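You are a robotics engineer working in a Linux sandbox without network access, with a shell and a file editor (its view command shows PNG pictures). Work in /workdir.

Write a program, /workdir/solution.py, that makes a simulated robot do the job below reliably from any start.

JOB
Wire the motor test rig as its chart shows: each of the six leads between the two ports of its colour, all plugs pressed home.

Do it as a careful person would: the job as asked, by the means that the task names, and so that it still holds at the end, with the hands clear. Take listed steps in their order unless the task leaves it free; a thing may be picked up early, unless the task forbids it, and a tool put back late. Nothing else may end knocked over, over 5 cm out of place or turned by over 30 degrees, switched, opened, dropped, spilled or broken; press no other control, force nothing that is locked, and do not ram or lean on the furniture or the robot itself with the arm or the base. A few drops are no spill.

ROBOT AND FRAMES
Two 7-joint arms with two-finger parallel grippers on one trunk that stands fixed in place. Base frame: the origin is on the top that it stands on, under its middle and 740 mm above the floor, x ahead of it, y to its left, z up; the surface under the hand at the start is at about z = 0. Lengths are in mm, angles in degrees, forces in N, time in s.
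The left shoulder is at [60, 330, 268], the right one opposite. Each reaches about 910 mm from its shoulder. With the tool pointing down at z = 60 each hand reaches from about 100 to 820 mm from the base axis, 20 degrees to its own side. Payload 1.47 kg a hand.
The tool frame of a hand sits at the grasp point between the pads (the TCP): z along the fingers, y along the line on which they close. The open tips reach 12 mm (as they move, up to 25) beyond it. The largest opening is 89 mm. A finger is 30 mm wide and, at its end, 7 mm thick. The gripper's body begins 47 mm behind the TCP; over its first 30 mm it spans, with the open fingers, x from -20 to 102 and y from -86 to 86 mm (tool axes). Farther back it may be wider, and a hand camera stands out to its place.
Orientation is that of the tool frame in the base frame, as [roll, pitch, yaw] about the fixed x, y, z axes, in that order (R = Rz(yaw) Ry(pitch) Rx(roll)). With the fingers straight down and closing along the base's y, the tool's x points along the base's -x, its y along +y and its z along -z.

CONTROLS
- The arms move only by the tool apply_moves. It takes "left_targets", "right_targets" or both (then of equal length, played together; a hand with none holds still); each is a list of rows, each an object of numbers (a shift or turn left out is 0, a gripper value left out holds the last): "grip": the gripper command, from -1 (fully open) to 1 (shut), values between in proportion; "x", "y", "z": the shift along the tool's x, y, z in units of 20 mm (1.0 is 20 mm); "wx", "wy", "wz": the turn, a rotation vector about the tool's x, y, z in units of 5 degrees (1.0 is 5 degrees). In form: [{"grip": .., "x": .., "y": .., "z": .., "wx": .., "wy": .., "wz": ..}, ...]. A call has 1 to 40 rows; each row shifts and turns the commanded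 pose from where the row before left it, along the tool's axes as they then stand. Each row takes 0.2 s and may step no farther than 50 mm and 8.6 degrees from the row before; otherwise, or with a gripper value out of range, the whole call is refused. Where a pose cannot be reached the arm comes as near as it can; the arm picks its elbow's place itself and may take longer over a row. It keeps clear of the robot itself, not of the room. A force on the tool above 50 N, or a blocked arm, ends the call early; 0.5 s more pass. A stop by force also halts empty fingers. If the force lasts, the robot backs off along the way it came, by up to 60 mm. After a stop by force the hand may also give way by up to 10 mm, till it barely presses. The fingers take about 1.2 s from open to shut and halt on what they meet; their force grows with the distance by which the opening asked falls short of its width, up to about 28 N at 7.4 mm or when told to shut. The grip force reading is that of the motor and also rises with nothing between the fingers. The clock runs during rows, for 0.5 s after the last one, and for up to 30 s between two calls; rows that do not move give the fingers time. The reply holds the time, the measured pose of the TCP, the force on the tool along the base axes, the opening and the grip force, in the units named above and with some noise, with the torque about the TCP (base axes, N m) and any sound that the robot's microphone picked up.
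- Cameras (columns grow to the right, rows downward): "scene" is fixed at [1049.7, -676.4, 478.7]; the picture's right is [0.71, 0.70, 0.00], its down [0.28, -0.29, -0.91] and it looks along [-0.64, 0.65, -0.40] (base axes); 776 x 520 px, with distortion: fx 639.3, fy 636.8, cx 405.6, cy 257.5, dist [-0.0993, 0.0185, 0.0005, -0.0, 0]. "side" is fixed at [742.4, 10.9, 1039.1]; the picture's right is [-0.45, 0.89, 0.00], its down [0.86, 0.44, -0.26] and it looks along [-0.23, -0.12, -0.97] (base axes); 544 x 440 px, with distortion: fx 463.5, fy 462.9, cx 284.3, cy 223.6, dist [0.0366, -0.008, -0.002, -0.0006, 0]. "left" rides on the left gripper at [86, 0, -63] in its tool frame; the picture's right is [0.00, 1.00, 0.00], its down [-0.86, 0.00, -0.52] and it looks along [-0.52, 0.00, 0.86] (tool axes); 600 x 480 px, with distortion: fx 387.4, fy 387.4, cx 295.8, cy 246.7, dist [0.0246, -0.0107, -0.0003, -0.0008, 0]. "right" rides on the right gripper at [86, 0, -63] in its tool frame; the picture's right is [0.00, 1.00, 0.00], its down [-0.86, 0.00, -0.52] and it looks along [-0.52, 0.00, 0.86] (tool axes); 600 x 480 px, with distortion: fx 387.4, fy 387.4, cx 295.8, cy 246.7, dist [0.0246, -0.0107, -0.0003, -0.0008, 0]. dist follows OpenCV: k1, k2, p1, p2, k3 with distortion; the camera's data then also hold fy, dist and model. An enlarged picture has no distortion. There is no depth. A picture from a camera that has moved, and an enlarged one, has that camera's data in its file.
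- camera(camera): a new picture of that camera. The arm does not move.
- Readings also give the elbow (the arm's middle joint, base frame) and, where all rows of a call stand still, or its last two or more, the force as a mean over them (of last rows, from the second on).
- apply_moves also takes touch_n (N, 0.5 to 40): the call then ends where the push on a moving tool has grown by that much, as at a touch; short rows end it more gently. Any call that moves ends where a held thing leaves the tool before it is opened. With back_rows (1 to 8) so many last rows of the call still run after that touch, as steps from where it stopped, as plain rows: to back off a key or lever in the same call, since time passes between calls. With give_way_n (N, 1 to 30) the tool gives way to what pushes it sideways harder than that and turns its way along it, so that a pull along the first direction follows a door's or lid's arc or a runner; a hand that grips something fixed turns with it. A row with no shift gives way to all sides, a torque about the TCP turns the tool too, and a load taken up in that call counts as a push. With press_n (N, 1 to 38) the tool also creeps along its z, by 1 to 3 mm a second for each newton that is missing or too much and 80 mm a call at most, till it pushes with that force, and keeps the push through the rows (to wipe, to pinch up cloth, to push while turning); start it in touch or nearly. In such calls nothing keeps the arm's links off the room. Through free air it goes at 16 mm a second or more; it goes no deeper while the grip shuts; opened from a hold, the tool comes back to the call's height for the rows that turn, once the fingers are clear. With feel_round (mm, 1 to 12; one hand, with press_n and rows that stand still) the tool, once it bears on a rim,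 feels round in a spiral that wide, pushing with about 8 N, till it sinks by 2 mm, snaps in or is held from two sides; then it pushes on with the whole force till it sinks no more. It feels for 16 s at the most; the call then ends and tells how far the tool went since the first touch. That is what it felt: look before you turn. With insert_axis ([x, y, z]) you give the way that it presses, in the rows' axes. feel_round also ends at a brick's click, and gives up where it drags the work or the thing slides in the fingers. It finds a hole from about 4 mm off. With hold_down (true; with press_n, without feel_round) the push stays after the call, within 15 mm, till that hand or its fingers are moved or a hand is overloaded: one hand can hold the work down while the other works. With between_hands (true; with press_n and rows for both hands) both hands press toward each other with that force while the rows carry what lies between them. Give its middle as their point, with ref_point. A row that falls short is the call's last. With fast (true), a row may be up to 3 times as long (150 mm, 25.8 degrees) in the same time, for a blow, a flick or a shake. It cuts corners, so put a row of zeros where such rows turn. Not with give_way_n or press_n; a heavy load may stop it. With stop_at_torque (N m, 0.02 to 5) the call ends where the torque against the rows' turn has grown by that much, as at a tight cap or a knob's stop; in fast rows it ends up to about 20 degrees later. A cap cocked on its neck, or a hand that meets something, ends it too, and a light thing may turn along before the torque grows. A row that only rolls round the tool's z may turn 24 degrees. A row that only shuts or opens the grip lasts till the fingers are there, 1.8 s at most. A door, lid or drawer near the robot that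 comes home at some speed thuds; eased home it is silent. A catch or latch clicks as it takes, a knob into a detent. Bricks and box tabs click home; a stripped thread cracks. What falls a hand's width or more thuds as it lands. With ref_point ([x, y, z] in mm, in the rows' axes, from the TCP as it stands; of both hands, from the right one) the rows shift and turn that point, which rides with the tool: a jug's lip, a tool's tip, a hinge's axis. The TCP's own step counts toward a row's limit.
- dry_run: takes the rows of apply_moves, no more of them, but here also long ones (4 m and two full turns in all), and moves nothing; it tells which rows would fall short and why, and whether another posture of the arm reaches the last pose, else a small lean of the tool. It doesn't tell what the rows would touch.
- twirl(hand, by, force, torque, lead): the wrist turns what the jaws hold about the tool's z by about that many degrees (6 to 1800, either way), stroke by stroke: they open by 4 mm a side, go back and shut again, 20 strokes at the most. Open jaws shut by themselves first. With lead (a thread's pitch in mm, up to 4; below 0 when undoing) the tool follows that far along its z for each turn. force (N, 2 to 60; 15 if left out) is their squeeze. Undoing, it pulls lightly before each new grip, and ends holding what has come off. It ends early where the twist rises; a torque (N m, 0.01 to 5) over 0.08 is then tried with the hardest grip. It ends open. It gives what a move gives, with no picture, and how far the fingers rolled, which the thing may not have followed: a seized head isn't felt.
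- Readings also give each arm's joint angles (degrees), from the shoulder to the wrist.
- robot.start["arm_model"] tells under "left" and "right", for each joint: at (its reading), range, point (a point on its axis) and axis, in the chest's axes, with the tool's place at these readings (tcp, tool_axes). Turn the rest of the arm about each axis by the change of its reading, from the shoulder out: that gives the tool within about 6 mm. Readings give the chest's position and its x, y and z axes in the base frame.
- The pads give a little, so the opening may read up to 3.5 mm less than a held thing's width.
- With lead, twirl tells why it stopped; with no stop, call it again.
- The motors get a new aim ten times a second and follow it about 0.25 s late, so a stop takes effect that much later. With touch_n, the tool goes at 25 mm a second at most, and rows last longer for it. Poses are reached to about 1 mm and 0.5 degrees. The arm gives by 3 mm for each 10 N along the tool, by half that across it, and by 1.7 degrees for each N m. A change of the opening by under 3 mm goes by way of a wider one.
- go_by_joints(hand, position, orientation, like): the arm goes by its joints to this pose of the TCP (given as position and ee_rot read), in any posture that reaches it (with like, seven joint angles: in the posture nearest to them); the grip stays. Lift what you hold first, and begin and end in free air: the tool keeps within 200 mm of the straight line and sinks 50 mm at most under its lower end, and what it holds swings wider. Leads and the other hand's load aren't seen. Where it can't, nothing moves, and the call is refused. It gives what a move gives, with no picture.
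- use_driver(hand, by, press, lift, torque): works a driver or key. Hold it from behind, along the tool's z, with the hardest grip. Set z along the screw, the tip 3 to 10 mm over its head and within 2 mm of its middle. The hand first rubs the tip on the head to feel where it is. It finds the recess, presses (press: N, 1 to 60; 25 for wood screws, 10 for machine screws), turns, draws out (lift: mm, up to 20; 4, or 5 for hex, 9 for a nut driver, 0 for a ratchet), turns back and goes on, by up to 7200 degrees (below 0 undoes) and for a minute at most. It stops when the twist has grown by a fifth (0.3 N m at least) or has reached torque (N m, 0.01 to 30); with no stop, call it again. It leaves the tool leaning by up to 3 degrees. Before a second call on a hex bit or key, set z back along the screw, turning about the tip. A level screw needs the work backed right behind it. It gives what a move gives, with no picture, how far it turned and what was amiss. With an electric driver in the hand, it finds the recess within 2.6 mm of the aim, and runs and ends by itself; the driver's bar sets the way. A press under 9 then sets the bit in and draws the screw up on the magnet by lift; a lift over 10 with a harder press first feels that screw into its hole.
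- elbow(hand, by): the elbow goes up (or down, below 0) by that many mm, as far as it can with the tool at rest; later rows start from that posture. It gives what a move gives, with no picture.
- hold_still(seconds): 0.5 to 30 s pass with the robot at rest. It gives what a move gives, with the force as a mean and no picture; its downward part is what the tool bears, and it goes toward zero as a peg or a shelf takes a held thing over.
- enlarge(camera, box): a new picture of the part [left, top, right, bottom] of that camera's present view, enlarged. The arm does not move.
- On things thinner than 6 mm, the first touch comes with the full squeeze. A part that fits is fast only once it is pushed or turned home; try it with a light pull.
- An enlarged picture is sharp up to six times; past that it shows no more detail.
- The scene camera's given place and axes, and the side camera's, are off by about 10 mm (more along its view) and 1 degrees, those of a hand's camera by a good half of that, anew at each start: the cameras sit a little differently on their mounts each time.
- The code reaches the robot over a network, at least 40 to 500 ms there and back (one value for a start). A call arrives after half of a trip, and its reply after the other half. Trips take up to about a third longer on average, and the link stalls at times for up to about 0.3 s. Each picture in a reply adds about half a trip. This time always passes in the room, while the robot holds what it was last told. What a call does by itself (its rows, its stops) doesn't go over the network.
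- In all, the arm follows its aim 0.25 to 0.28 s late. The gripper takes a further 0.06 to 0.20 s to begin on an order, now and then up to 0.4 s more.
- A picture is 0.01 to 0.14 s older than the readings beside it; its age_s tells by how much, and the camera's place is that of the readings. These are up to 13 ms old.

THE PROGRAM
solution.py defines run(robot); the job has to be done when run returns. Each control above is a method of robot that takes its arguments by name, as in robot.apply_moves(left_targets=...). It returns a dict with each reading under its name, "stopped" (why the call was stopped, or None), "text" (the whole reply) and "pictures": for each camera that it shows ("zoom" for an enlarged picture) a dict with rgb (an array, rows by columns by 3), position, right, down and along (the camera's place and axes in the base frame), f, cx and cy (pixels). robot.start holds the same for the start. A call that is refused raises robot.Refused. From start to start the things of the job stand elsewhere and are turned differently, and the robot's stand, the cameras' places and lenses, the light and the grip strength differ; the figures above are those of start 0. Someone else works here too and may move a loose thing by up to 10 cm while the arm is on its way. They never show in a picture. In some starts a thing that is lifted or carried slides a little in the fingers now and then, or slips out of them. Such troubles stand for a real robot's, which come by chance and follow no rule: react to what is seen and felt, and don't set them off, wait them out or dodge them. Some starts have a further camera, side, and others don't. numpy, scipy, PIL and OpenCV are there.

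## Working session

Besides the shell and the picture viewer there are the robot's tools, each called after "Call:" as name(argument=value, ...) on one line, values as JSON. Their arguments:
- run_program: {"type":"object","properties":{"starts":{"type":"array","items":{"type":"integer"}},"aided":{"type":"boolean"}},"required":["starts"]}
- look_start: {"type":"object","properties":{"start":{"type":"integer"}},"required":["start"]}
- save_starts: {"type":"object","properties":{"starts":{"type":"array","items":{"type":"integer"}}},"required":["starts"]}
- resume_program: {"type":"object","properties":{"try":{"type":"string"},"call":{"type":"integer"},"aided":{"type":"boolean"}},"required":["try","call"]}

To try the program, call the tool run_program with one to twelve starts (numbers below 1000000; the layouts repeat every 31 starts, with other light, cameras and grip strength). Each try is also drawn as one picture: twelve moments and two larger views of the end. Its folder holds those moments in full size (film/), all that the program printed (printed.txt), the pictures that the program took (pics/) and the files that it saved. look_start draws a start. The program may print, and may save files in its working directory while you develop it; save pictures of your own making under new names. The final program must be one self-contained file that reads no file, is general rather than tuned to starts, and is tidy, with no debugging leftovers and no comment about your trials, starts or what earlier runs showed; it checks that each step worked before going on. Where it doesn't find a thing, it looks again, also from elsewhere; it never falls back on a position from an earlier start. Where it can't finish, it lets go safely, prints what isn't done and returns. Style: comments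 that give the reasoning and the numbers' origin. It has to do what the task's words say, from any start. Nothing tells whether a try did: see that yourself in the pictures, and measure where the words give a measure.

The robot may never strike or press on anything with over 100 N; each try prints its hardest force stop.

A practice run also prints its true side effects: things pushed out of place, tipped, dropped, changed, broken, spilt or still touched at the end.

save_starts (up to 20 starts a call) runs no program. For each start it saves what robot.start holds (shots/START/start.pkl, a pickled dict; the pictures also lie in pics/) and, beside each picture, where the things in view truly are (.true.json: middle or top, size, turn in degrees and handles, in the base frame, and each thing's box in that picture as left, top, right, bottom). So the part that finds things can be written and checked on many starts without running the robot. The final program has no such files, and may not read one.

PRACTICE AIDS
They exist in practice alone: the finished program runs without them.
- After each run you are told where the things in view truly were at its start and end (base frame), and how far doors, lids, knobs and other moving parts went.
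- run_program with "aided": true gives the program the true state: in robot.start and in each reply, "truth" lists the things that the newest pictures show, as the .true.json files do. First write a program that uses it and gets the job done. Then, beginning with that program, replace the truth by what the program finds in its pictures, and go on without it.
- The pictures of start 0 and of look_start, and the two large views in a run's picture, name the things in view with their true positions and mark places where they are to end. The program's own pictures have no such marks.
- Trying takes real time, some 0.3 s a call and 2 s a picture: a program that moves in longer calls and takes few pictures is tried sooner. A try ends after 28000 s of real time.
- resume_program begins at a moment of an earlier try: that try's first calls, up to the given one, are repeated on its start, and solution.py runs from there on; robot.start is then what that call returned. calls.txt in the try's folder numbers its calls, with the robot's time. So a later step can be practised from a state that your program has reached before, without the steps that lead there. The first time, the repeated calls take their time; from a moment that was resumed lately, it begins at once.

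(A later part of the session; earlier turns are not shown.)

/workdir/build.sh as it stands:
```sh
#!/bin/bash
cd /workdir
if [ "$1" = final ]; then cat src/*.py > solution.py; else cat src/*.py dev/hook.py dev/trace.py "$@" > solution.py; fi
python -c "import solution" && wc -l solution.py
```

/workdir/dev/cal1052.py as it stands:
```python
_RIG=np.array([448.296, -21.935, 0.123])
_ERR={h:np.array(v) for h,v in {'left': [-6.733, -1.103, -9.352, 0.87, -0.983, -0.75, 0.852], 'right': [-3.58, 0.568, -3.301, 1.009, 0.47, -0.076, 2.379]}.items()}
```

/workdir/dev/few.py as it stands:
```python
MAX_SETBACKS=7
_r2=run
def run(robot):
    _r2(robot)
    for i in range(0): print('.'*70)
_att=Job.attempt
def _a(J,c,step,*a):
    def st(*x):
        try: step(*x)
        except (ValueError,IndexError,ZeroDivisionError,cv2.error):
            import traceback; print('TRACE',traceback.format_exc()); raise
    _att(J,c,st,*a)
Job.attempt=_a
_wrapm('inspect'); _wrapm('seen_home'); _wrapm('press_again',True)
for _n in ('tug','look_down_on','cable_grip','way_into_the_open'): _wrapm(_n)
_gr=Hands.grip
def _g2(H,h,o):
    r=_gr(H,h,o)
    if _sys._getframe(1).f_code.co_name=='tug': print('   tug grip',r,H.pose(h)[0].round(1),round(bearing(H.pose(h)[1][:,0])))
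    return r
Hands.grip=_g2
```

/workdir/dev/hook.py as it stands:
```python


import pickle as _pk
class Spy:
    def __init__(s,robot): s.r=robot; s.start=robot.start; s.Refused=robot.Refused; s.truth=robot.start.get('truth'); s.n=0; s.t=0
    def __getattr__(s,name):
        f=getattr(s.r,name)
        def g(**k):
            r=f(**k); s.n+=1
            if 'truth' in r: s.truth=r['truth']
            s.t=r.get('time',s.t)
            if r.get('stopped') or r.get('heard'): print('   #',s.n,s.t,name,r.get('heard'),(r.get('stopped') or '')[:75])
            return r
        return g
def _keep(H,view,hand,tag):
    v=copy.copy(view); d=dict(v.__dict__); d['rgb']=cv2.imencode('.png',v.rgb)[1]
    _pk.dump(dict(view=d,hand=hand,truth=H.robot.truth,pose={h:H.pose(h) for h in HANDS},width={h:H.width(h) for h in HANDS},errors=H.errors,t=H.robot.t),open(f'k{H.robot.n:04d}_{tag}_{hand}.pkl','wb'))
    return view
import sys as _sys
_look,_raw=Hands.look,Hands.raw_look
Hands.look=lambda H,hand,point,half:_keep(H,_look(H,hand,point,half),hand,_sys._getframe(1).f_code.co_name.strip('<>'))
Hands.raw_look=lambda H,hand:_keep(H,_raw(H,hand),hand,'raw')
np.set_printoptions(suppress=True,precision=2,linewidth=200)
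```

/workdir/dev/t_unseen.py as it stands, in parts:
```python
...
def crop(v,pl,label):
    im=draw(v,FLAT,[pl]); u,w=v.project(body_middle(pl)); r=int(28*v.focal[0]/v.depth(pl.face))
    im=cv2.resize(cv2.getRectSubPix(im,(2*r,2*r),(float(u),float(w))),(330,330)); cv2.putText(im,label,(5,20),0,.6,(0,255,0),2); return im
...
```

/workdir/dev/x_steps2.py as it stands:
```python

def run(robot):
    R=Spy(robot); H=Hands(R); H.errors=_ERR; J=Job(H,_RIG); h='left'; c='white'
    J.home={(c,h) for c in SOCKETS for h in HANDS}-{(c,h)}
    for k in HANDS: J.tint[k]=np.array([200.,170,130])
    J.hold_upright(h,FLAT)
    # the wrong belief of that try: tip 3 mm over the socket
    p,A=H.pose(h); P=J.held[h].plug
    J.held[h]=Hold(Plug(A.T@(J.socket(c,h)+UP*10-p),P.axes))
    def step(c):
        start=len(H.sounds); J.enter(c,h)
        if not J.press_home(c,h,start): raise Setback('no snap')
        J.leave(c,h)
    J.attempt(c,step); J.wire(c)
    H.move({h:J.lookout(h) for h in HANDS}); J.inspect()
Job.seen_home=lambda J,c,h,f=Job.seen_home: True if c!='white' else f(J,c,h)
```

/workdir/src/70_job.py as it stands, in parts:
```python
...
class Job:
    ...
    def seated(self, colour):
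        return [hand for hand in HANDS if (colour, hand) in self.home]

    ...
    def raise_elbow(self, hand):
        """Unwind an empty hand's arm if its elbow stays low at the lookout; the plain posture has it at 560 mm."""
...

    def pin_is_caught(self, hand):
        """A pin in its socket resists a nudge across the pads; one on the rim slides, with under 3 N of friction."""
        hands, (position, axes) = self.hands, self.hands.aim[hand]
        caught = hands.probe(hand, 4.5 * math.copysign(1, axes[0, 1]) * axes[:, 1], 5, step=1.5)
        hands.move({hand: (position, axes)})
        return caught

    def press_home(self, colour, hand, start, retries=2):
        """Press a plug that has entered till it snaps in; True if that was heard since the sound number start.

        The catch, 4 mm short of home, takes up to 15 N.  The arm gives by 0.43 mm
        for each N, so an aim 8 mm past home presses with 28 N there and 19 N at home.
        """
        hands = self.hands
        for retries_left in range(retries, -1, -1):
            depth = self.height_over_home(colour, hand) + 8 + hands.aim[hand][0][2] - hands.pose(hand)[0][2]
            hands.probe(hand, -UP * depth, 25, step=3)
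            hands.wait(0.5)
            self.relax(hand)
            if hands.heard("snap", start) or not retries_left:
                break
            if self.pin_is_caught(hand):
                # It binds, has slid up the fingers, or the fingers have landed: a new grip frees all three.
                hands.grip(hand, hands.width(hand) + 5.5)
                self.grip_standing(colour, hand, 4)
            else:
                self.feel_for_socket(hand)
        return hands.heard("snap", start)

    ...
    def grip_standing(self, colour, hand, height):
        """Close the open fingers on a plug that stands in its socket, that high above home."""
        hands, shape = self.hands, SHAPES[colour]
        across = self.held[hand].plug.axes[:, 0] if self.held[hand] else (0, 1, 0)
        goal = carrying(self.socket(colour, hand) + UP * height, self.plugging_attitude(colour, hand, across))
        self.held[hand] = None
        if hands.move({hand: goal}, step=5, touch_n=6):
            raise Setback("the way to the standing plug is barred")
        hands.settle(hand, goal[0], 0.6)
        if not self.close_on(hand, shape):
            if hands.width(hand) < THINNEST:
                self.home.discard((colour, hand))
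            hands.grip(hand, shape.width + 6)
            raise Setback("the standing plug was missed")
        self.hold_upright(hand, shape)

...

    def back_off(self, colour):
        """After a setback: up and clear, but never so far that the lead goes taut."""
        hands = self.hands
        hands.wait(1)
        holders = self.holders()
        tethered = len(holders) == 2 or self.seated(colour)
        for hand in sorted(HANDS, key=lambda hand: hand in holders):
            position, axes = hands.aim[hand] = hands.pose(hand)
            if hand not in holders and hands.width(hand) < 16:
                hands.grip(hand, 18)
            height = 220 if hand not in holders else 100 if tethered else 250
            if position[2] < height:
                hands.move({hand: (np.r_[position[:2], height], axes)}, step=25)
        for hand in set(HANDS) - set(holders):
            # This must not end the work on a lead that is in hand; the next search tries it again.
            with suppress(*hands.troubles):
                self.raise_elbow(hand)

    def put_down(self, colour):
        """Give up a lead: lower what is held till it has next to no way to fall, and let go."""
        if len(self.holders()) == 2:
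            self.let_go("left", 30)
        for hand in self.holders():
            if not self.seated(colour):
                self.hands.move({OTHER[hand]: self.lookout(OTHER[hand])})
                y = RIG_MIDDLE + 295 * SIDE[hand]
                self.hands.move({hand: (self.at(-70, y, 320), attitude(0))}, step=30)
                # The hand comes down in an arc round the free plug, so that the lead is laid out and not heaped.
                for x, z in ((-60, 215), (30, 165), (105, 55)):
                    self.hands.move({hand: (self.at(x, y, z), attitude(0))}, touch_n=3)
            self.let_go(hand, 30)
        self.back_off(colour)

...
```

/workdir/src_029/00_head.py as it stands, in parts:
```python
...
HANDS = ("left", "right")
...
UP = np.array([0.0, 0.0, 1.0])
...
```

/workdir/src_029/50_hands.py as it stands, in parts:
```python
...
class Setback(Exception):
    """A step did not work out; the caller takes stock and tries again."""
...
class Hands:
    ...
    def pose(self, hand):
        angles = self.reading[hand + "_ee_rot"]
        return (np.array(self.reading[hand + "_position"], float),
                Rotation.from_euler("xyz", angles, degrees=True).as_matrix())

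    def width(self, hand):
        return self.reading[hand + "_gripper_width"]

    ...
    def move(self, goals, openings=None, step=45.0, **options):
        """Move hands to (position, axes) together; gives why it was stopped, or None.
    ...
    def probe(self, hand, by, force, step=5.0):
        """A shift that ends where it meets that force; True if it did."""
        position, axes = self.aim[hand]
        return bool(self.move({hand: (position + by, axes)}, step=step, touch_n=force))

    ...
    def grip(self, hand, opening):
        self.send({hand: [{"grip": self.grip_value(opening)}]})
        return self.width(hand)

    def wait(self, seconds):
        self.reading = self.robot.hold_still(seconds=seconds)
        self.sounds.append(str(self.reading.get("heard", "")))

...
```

```bash
cd /workdir && ls runs/033_start1052/film runs/033_start1052/pics | head -40; sed -n 440,470p runs/033_start1052/calls.txt; cat dev/trace.py | head -80; grep -n "white" runs/029_start1052/printed.txt runs/029_start1065/printed.txt | head -30
```

```text
runs/033_start1052/film:
00_805s.png
01_849s.png
02_894s.png
03_942s.png
04_992s.png
05_1046s.png
06_1101s.png
07_1160s.png
08_1223s.png
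09_1288s.png
10_1359s.png
11_1396s.png

runs/033_start1052/pics:
497_left.json
497_left.png
498_right.json
498_right.png
527_zoom.json
527_zoom.png
528_zoom.json
528_zoom.png
529_zoom.json
529_zoom.png
530_zoom.json
530_zoom.png
531_zoom.json
531_zoom.png
532_zoom.json
532_zoom.png
533_zoom.json
533_zoom.png
534_zoom.json
534_zoom.png
535_zoom.json
535_zoom.png
536_zoom.json
536_zoom.png
537_zoom.json
440 802.7 s apply_moves
441 803.8 s apply_moves
442 804.8 s apply_moves
443 805.9 s apply_moves
444 806.2 s camera
445 806.8 s camera
446 808.7 s apply_moves
447 810.7 s apply_moves
448 812.1 s hold_still
449 813.1 s apply_moves
450 815.2 s apply_moves
451 816.3 s apply_moves
452 818.1 s apply_moves
453 819.8 s apply_moves
454 820.8 s apply_moves
455 821.9 s apply_moves
456 823.0 s apply_moves
457 824.4 s apply_moves
458 826.2 s apply_moves
459 828.0 s hold_still
460 830.9 s apply_moves
461 832.6 s apply_moves
462 835.3 s apply_moves
463 839.7 s apply_moves
464 842.6 s apply_moves
465 844.5 s apply_moves
466 849.0 s apply_moves
467 850.4 s apply_moves
468 851.9 s apply_moves
469 853.7 s hold_still
470 856.6 s apply_moves


def _fmt(x):
    if isinstance(x,Plug): return f'P({x.face.round(1)} pin{x.axes[:,2].round(2)} w{bearing(x.axes[:,0]):.0f} s{x.score:.2f})'
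    if isinstance(x,Find): return x.hand+_fmt(x.plug)
    if isinstance(x,list): return '['+', '.join(map(_fmt,x))+']'
    if isinstance(x,(Shape,Hang)): return ''
    return str(x.round(1) if isinstance(x,np.ndarray) else x)
def _wrapm(name,pre=False):
    f=getattr(Job,name)
    def g(J,*a,**k):
        H=J.hands
        if pre: print(f'>> {H.robot.n} {H.robot.t} {name}',*map(_fmt,a),'elb',*[int(H.reading[h+'_elbow'][2]) for h in HANDS],flush=True)
        r=f(J,*a,**k)
        if not pre:
            x=''
            if name=='fit_held': x=f'inhand {(r.face-GRIP_FACE).round(1)} {(r.axes[:,2]-GRIP_PIN).round(2)}'
            if name=='pin_is_caught': x=H.force(a[0])
            if name=='enter': x=round(J.height_over_home(*a),1),H.force(a[1])
            if name=='close_on': x=H.width(a[0])
            if name=='straddle': x=(H.pose(a[0])[0]-UP*FINGER_TIP).round(1),H.width(a[0])
            print(f'   {H.robot.n} {name}',*map(_fmt,a),'->',_fmt(r),x,flush=True)
        return r
    setattr(Job,name,g)
for _n in ('pick','hand_over','plug_in','unplug','drop_end','put_down','grip_standing'): _wrapm(_n,True)
for _n in ('spot','present','fit_held','pin_is_caught','close_on','straddle','enter','press_home'): _wrapm(_n)
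_leave=Job.leave
def _lv(J,c,h):
    p=J.held_plug(h); print('   SEATED',c,h,(p.face-J.socket(c,h)).round(1),J.hands.force(h),J.hands.robot.t); _leave(J,c,h)
Job.leave=_lv
_send=Hands.send; _low={h:999 for h in HANDS}
def _sd(H,*a,**k):
    r=_send(H,*a,**k)
    for h in HANDS: _low[h]=min(_low[h],H.reading[h+'_elbow'][2])
    return r
Hands.send=_sd
_run=run
def run(robot):
    R=Spy(robot); _run(R); R.camera(camera='scene'); print('lowest elbows',_low,'time',R.t)
_survey=survey
def survey(H):
    rig=_survey(H); print('RIG',rig,H.errors); _pk.dump((rig,H.errors),open('rig.pkl','wb')); return rig

_go=Hands.go
def _g(H,goals,*a,**k):
    try: _go(H,goals,*a,**k)
    except Setback:
        for h,g in goals.items(): print('   GO FAIL',h,g[0].round(0),'off',(H.pose(h)[0]-g[0]).round(1),turn_of(H.pose(h)[1].T@g[1]).round(1),H.reading[h+'_joint angles'])
        raise
Hands.go=_g
runs/029_start1052/printed.txt:1:white lead: the way to the standing plug is barred
runs/029_start1052/printed.txt:2:white lead: the standing plug was missed
runs/029_start1052/printed.txt:3:white lead: the fingers did not close on the plug
runs/029_start1052/printed.txt:4:white lead: the hanging plug was not seen
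runs/029_start1052/printed.txt:5:white lead: the plug does not sit right in the fingers
runs/029_start1065/printed.txt:1:white lead: the standing plug was missed
runs/029_start1065/printed.txt:2:white lead: the standing plug was missed
runs/029_start1065/printed.txt:3:white lead: the fingers did not close on the plug
runs/029_start1065/printed.txt:4:white lead: the fingers did not close on the plug
runs/029_start1065/printed.txt:5:white lead: the lead was not found
runs/029_start1065/printed.txt:6:white lead: the fingers did not close on the plug
runs/029_start1065/printed.txt:7:white lead: the lead was not found
runs/029_start1065/printed.txt:8:white lead: the fingers did not close on the plug
runs/029_start1065/printed.txt:9:white lead: the fingers did not close on the plug
runs/029_start1065/printed.txt:10:white lead: the lead was not found
runs/029_start1065/printed.txt:11:white lead: the fingers did not close on the plug
runs/029_start1065/printed.txt:12:white lead: the fingers did not close on the plug
runs/029_start1065/printed.txt:13:white lead: the fingers did not close on the plug
runs/029_start1065/printed.txt:14:white lead: the plug is not where it seemed to be
runs/029_start1065/printed.txt:15:white lead: the lead was not found
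runs/029_start1065/printed.txt:16:white lead: the plug is not where it seemed to be
runs/029_start1065/printed.txt:17:white lead: the lead was not found
runs/029_start1065/printed.txt:18:white lead: the lead was not found
runs/029_start1065/printed.txt:19:white lead: the plug is not where it seemed to be
runs/029_start1065/printed.txt:20:white lead: the fingers did not close on the plug
runs/029_start1065/printed.txt:21:white lead: the lead was not found
runs/029_start1065/printed.txt:22:white lead: the lead was not found
runs/029_start1065/printed.txt:23:white lead: the plug is not where it seemed to be
runs/029_start1065/printed.txt:24:white lead: the fingers did not close on the plug
runs/029_start1065/printed.txt:25:white lead: the lead was not found
```

View /workdir/runs/033_start1052/film.png

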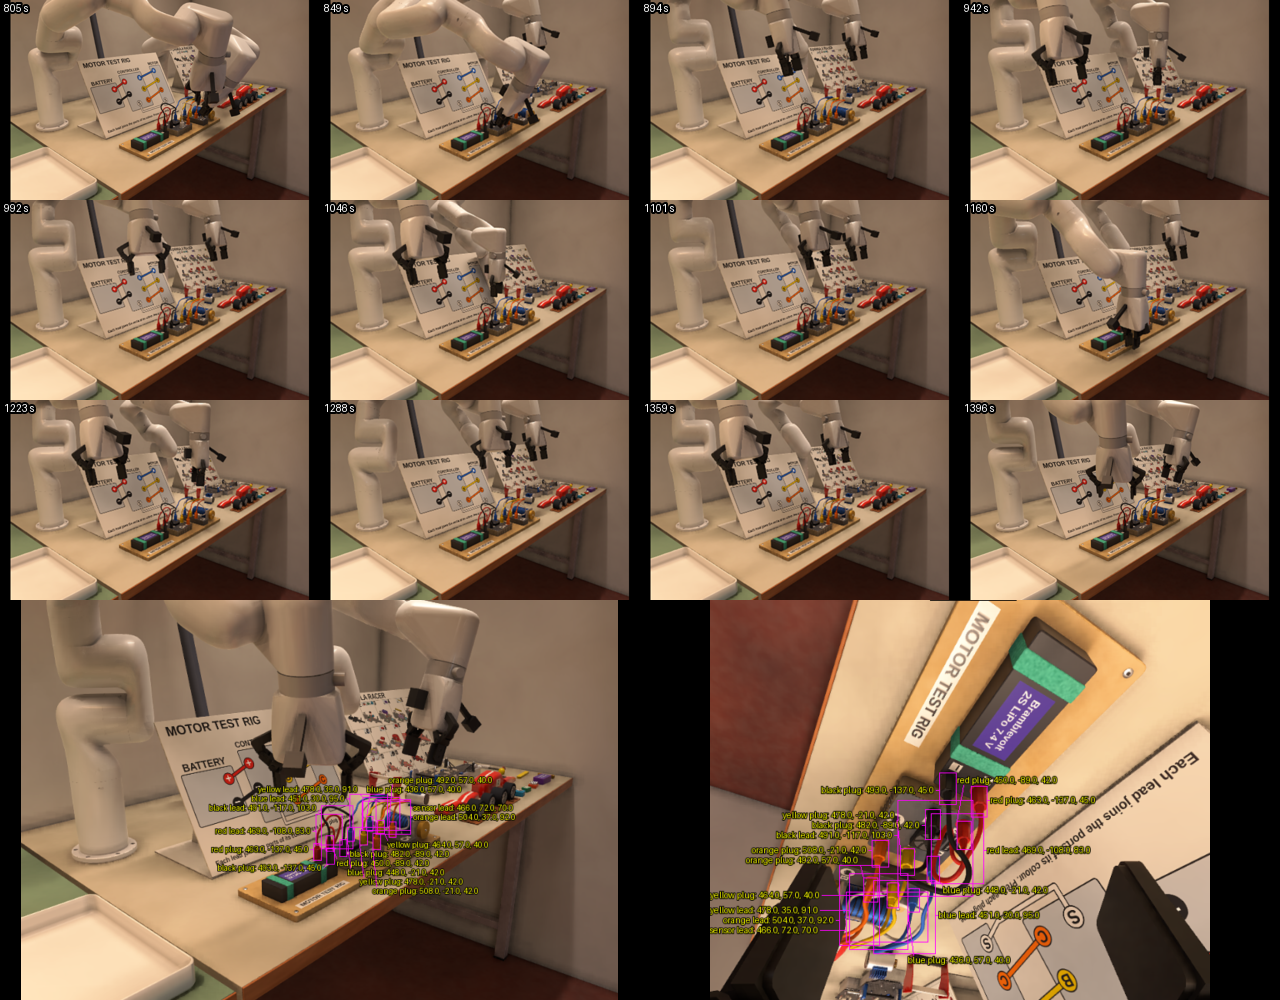

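```bash
cd /workdir && sed -n 1,60p src/20_plug.py; cat src/10_rig.py | sed -n 1,50p; python3 -c "
from PIL import Image
a=Image.open('runs/033_start1052/pics/497_left.png');b=Image.open('runs/033_start1052/pics/498_right.png')
a=a.crop((200,230,400,400)).resize((700,595),Image.LANCZOS); b=b.resize((744,595))
c=Image.new('RGB',(1444,595));c.paste(a,(0,0));c.paste(b,(700,0));c.save('v/a.png')"
```

```text
# ------------------------------------------------------- a plug's exact pose

def solid(section, levels):
    """The corners of a convex part: its cross-section scaled at each (height, scale)."""
    return np.array([[scale * x, scale * y, height] for height, scale in levels for x, y in section])


def polygon(count, radius):
    return [radius * heading((corner + 0.5) * 360 / count)[:2] for corner in range(count)]


def oblong(width, thickness, bevel):
    corner = [(width / 2, thickness / 2 - bevel), (width / 2 - bevel, thickness / 2)]
    return [(sx * x, sy * y) for x, y in corner for sx in (1, -1) for sy in (1, -1)]


# A plug's frame sits in the face that meets the socket, with z along the pin
# and x along a flat plug's width.  The sizes were taken from enlarged pictures.
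# parts are pin, body and strain relief; cable is the cable's radius and pin the pin's length.
Shape = namedtuple("Shape", "parts cable pin width thickness")
BANANA = Shape([solid(polygon(12, 2.15), [(0, 1), (11.3, 1), (12.4, 0.72), (13, 0.3)]),
                solid(polygon(8, 6.5), [(0, 0.92), (-0.6, 1), (-19.3, 1), (-19.9, 0.92)]),
                solid(polygon(12, 1), [(-20, 4.1), (-28, 2.65)])], 2.5, 13.0, 12.0, 12.0)
FLAT = Shape([solid(oblong(9, 3, 0.3), [(0, 1), (7, 1)]),
              solid(oblong(14, 9.5, 0.7), [(0, 1), (-19.8, 1)]),
              solid(polygon(12, 1), [(-19.8, 4.3), (-28, 2.65)])], 1.7, 7.0, 14.0, 9.5)
SHAPES = {colour: FLAT if colour == "white" else BANANA for colour in SOCKETS}

Plug = namedtuple("Plug", "face axes score", defaults=[0.0])


def outline(shape, plug, eye, covers=()):
    """Points along the plug's silhouette as seen from eye, their tangents and weights.

    They are in the plug's frame.  covers are the corners of convex things, such
    as fingers, that hide what is behind them.  Short stretches (tip, shoulders)
    weigh more, since they are what tells a plug from any two parallel lines.
    """
    eye = (eye - plug.face) @ plug.axes
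    along = unit(-eye)
    across = unit(np.cross(along, UP + 1e-3))
    screen = np.stack([across, np.cross(along, across)], axis=1) * np.linalg.norm(eye)

    def flatten(points):
        return ((points - eye) @ screen / ((points - eye) @ along)[:, None]).astype(np.float32)

    body = shape.parts[1].mean(axis=0)
    things = shape.parts + [solid(polygon(8, shape.cable + 0.1), [(-27, 1), (-40, 1)])]
    for cover in covers:
        cover = (cover - plug.face) @ plug.axes
        if (cover[:4].mean(axis=0) - body) @ along < -3 and np.min((cover - eye) @ along) > 10:
            things.append(cover)
    hulls = [cv2.convexHull(flatten(thing)) for thing in things]
    points, tangents, stretches = [], [], []
    for number, part in enumerate(shape.parts):
        ring = part[cv2.convexHull(flatten(part), returnPoints=False).ravel()]
        ring = np.vstack([ring, ring[:1]])
        run = np.r_[0, np.cumsum(np.linalg.norm(np.diff(flatten(ring), axis=0), axis=1))]
        marks = np.arange(0.3, run[-1], 0.7)
        spots = np.stack([np.interp(marks, run, ring[:, axis]) for axis in range(3)], axis=1)
# ------------------------------------------------------------------ the rig

def rig_to_base(rig, points):
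    """rig is (x, y, yaw)."""
    return np.asarray(points, float) @ turn(UP * rig[2]).T + [rig[0], rig[1], 0.0]


def ring_map(top):
    """How much each pixel of a top view (1 mm each) is like the middle of a socket.

    A socket is a 15 mm ring round a 7 mm hole.  Glare can turn the hole white,
    so only its evenness all round and its contrast count, not its colour.
    """
    top = blur(top, 0.7)
    ways = [heading(a)[:2] for a in range(0, 360, 30)]
    ring = np.array([shifted(top, *(5.9 * w)) for w in ways])
    outside = np.array([shifted(top, *(9.2 * w)) for w in ways])
    mean = ring.mean(axis=0)
    uneven = np.linalg.norm(ring - mean, axis=-1).mean(axis=0)
    hole = np.linalg.norm(top - mean, axis=-1)
    rim = np.median(np.linalg.norm(outside - ring, axis=-1), axis=0)
    contrast = np.sqrt(hole * (rim + 5))
    return np.clip(contrast / (uneven + 6) - 1, 0, 2).astype(np.float32) / 2


def match_rig(view, centre, reach, yaws):
    """Slide the pattern of sockets over the view; gives their places and how many matched.

    An uncalibrated camera is up to 10 mm off along its view, hence the scales.
    """
    middle = SOCKET_POINTS.mean(axis=0)
    grid = level_grid(np.array([centre[0], centre[1], middle[2]]), reach[0] + 70, reach[1] + 125, 1.0)
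    rings = ring_map(view.sample(grid)) * view.shows(grid, 8)
    rings = blur(cv2.dilate(rings, np.ones((4, 4), np.uint8)), 1.0)
    best = (-1.0, None)
    for yaw in yaws:
        for scale in (0.96, 0.98, 1.0, 1.02, 1.04):
            offsets = scale * (SOCKET_POINTS - middle) @ turn(UP * yaw).T
            score = sum(shifted(rings, *np.round(o[:2])) for o in offsets)
            peak = np.unravel_index(np.argmax(score), score.shape)
            if score[peak] > best[0]:
                best = (score[peak], grid[peak] + offsets)
    return best[1], best[0]


def ring_centre(view, guess):
    """The exact middle of a socket: the point round which its picture is most even."""
    step = 0.25
    offsets = level_grid(np.zeros(3), 11, 11, step)
    radius = np.maximum(np.linalg.norm(offsets, axis=-1), 1e-6)
```

View /workdir/v/a.png

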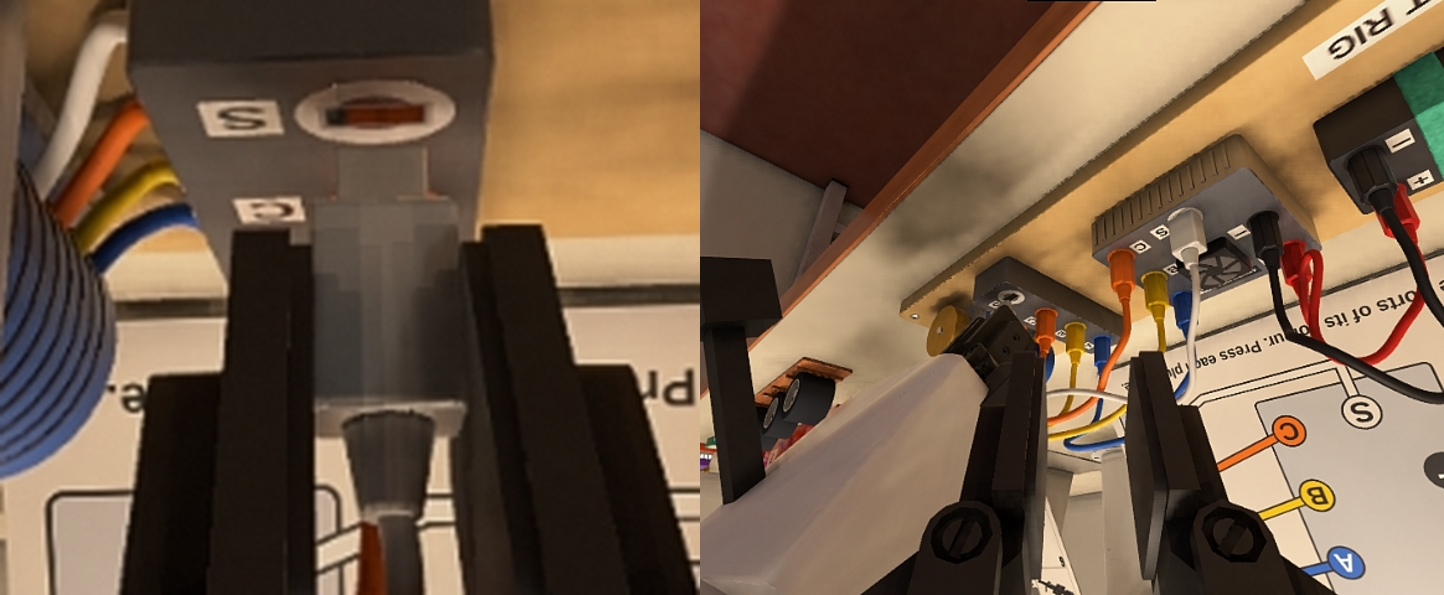

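```bash
cd /workdir && cp -r src src_033 && python3 - <<'EOF'
p='src/70_job.py'; s=open(p).read()
old=s[s.index('    def pin_is_caught'):s.index('    def press_home')]
new='''    def pin_is_caught(self, hand):
        """A pin in its socket resists a nudge either way; one on the rim slides, with under 3 N of friction."""
        hands, (position, axes) = self.hands, self.hands.aim[hand]
        for by in (4.5, -4.5):
            resisted = hands.probe(hand, by * axes[:, 1], 5, step=1.5)
            hands.move({hand: (position, axes)})
            if not resisted:
                return False
        return True

'''
s=s.replace(old,new)
s=s.replace('''            hands.grip(hand, shape.width + 6)
            raise Setback("the standing plug was missed")''','''            hands.grip(hand, max(hands.width(hand), shape.width) + 6)
            raise Setback("the standing plug was missed")''')
old=s[s.index('    def back_off'):s.index('    def put_down')]
new='''    def withdraw(self, hand):
        """Take an empty hand back along its fingers, out from under the leads, and then up."""
        hands = self.hands
        if hands.width(hand) < 16:
            hands.grip(hand, 18)
        if hands.aim[hand][0][2] < 200:
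            hands.probe(hand, -45 * hands.aim[hand][1][:, 2], 3, step=10)
            # A lead that is caught between the fingers would have its other end pulled out.
            if hands.probe(hand, UP * (245 - hands.aim[hand][0][2]), 3, step=10):
                hands.grip(hand, 60)
                hands.probe(hand, -45 * hands.aim[hand][1][:, 2], 3, step=10)
                hands.move({hand: (np.r_[hands.aim[hand][0][:2], 245], hands.aim[hand][1])}, step=25)

    def back_off(self, colour):
        """After a setback: up and clear, but never so far that the lead goes taut."""
        hands = self.hands
        hands.wait(1)
        hands.aim = {hand: hands.pose(hand) for hand in HANDS}
        holders = self.holders()
        empty = [hand for hand in HANDS if hand not in holders]
        for hand in empty:
            self.withdraw(hand)
        height = 100 if len(holders) == 2 or self.seated(colour) else 250
        for hand in holders:
            position, axes = hands.aim[hand]
            if position[2] < height:
                hands.move({hand: (np.r_[position[:2], height], axes)}, step=25)
        for hand in empty:
            # This must not end the work on a lead that is in hand; the next search tries it again.
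            with suppress(*hands.troubles):
                self.raise_elbow(hand)

'''
s=s.replace(old,new)
open(p,'w').write(s)
EOF
grep -n "^LEAN\|^FINGER" src/*.py; ./build.sh dev/few.py dev/cal1052.py dev/x_steps2.py
```

```text
src/00_head.py:44:FINGER_TIP = 25.3
src/00_head.py:45:FINGER_HALF = 15.0
src/00_head.py:48:LEAN = 28.0
1763 solution.py
```

Call:
resume_program(try="029_start1052", call=443)

```text
start 1052: the program ran to its end; ended at 865 s after 28 calls; force stops 0; side effects: none; picture: runs/034_start1052/film.png
truly, at the start (base frame, mm): red lead middle [365.0, -318.0, 3.0]; red plug middle [475.0, -326.0, 6.0], turned -94.0 degrees; red plug middle [255.0, -310.0, 6.0], turned 86.0 degrees; black lead middle [375.0, -394.0, 3.0]; black plug middle [485.0, -397.0, 6.0], turned -92.0 degrees; black plug middle [264.0, -389.0, 6.0], turned 88.0 degrees; blue lead middle [378.0, 204.0, 3.0]; blue plug middle [489.0, 205.0, 6.0], turned -90.0 degrees; blue plug middle [268.0, 204.0, 6.0], turned 90.0 degrees; yellow lead middle [295.0, 269.0, 4.0]; yellow plug middle [396.0, 315.0, 6.0], turned -65.0 degrees; yellow plug middle [193.0, 225.0, 6.0], turned 113.0 degrees; orange lead middle [403.0, 285.0, 3.0]; orange plug middle [511.0, 264.0, 6.0], turned -101.0 degrees; orange plug middle [294.0, 307.0, 6.0], turned 79.0 degrees; sensor lead middle [432.0, -363.0, 3.0]
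truly, at the end (base frame, mm): red lead middle [469.0, -108.0, 83.0]; red plug middle [463.0, -137.0, 45.0], turned -157.0 degrees; red plug middle [450.0, -89.0, 42.0], turned 13.0 degrees; black lead middle [491.0, -117.0, 103.0]; black plug middle [493.0, -137.0, 45.0], turned -162.0 degrees; black plug middle [482.0, -89.0, 42.0], turned 15.0 degrees; blue lead middle [451.0, 29.0, 96.0]; blue plug middle [436.0, 57.0, 40.0], turned 46.0 degrees; blue plug middle [448.0, -21.0, 42.0], turned 164.0 degrees; yellow lead middle [479.0, 31.0, 95.0]; yellow plug middle [464.0, 57.0, 40.0], turned 62.0 degrees; yellow plug middle [478.0, -21.0, 42.0], turned 164.0 degrees; orange lead middle [506.0, 30.0, 95.0]; orange plug middle [492.0, 57.0, 40.0], turned 57.0 degrees; orange plug middle [508.0, -21.0, 42.0], turned 164.0 degrees; sensor lead middle [506.0, -5.0, 92.0]
   3 enter white left -> None (np.float64(4.0), array([-0.4, -0.3,  1.8]))
   # 7 815.1 apply_moves None stopped in row 5 (left hand): the force on the tool changed by as much as w
   10 pin_is_caught left -> False [-0.6  2.3  3. ]
   # 12 838.3 apply_moves snap stopped in row 4 (left hand): the force on the tool changed by as much as w
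   # 14 840.9 apply_moves None stopped in row 3 (left hand): the force on the tool changed by as much as w
   15 pin_is_caught left -> True [ 1.3 -0.3 -3.2]
   18 press_home white left 0 -> True 
   SEATED white left [-2.4 -0.2 -2.5] [-0.9  0.6 -0.4] 846.1
   25 seen_home white left -> False 
   26 seen_home white right -> True 
   28 seen_home white left -> True 
   28 inspect -> []
```

```bash
cd /workdir && ./build.sh final && awk 'length>120' solution.py | wc -l && python3 -m pyflakes solution.py 2>&1 | head; python3 -c "import ast;ast.parse(open('solution.py').read())"; cp solution.py dev/final_d.py; cp -r src src_035; grep -n "print(\|open(\|pickle\|truth" solution.py
```

```text
1651 solution.py
0
python3.13: No module named pyflakes
1123:    def way_into_the_open(self, hand, plug):
1147:        (spot, azimuth), shift = grip, self.way_into_the_open(hand, plug)
1604:            print(f"{colour} lead: {reason}")
1631:                    print(f"Not done: the {colour} lead's {hand} plug is not in its socket.")
1633:                    print(f"Not sure: the {colour} lead's {hand} plug was pressed in, but not seen to be home.")
1635:            print("Done: all twelve plugs snapped in and were seen to be home.")
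1646:            print(f"Setback: {reason}")
1648:        print("Not done: the rig could not be surveyed, so no lead is wired.")
```

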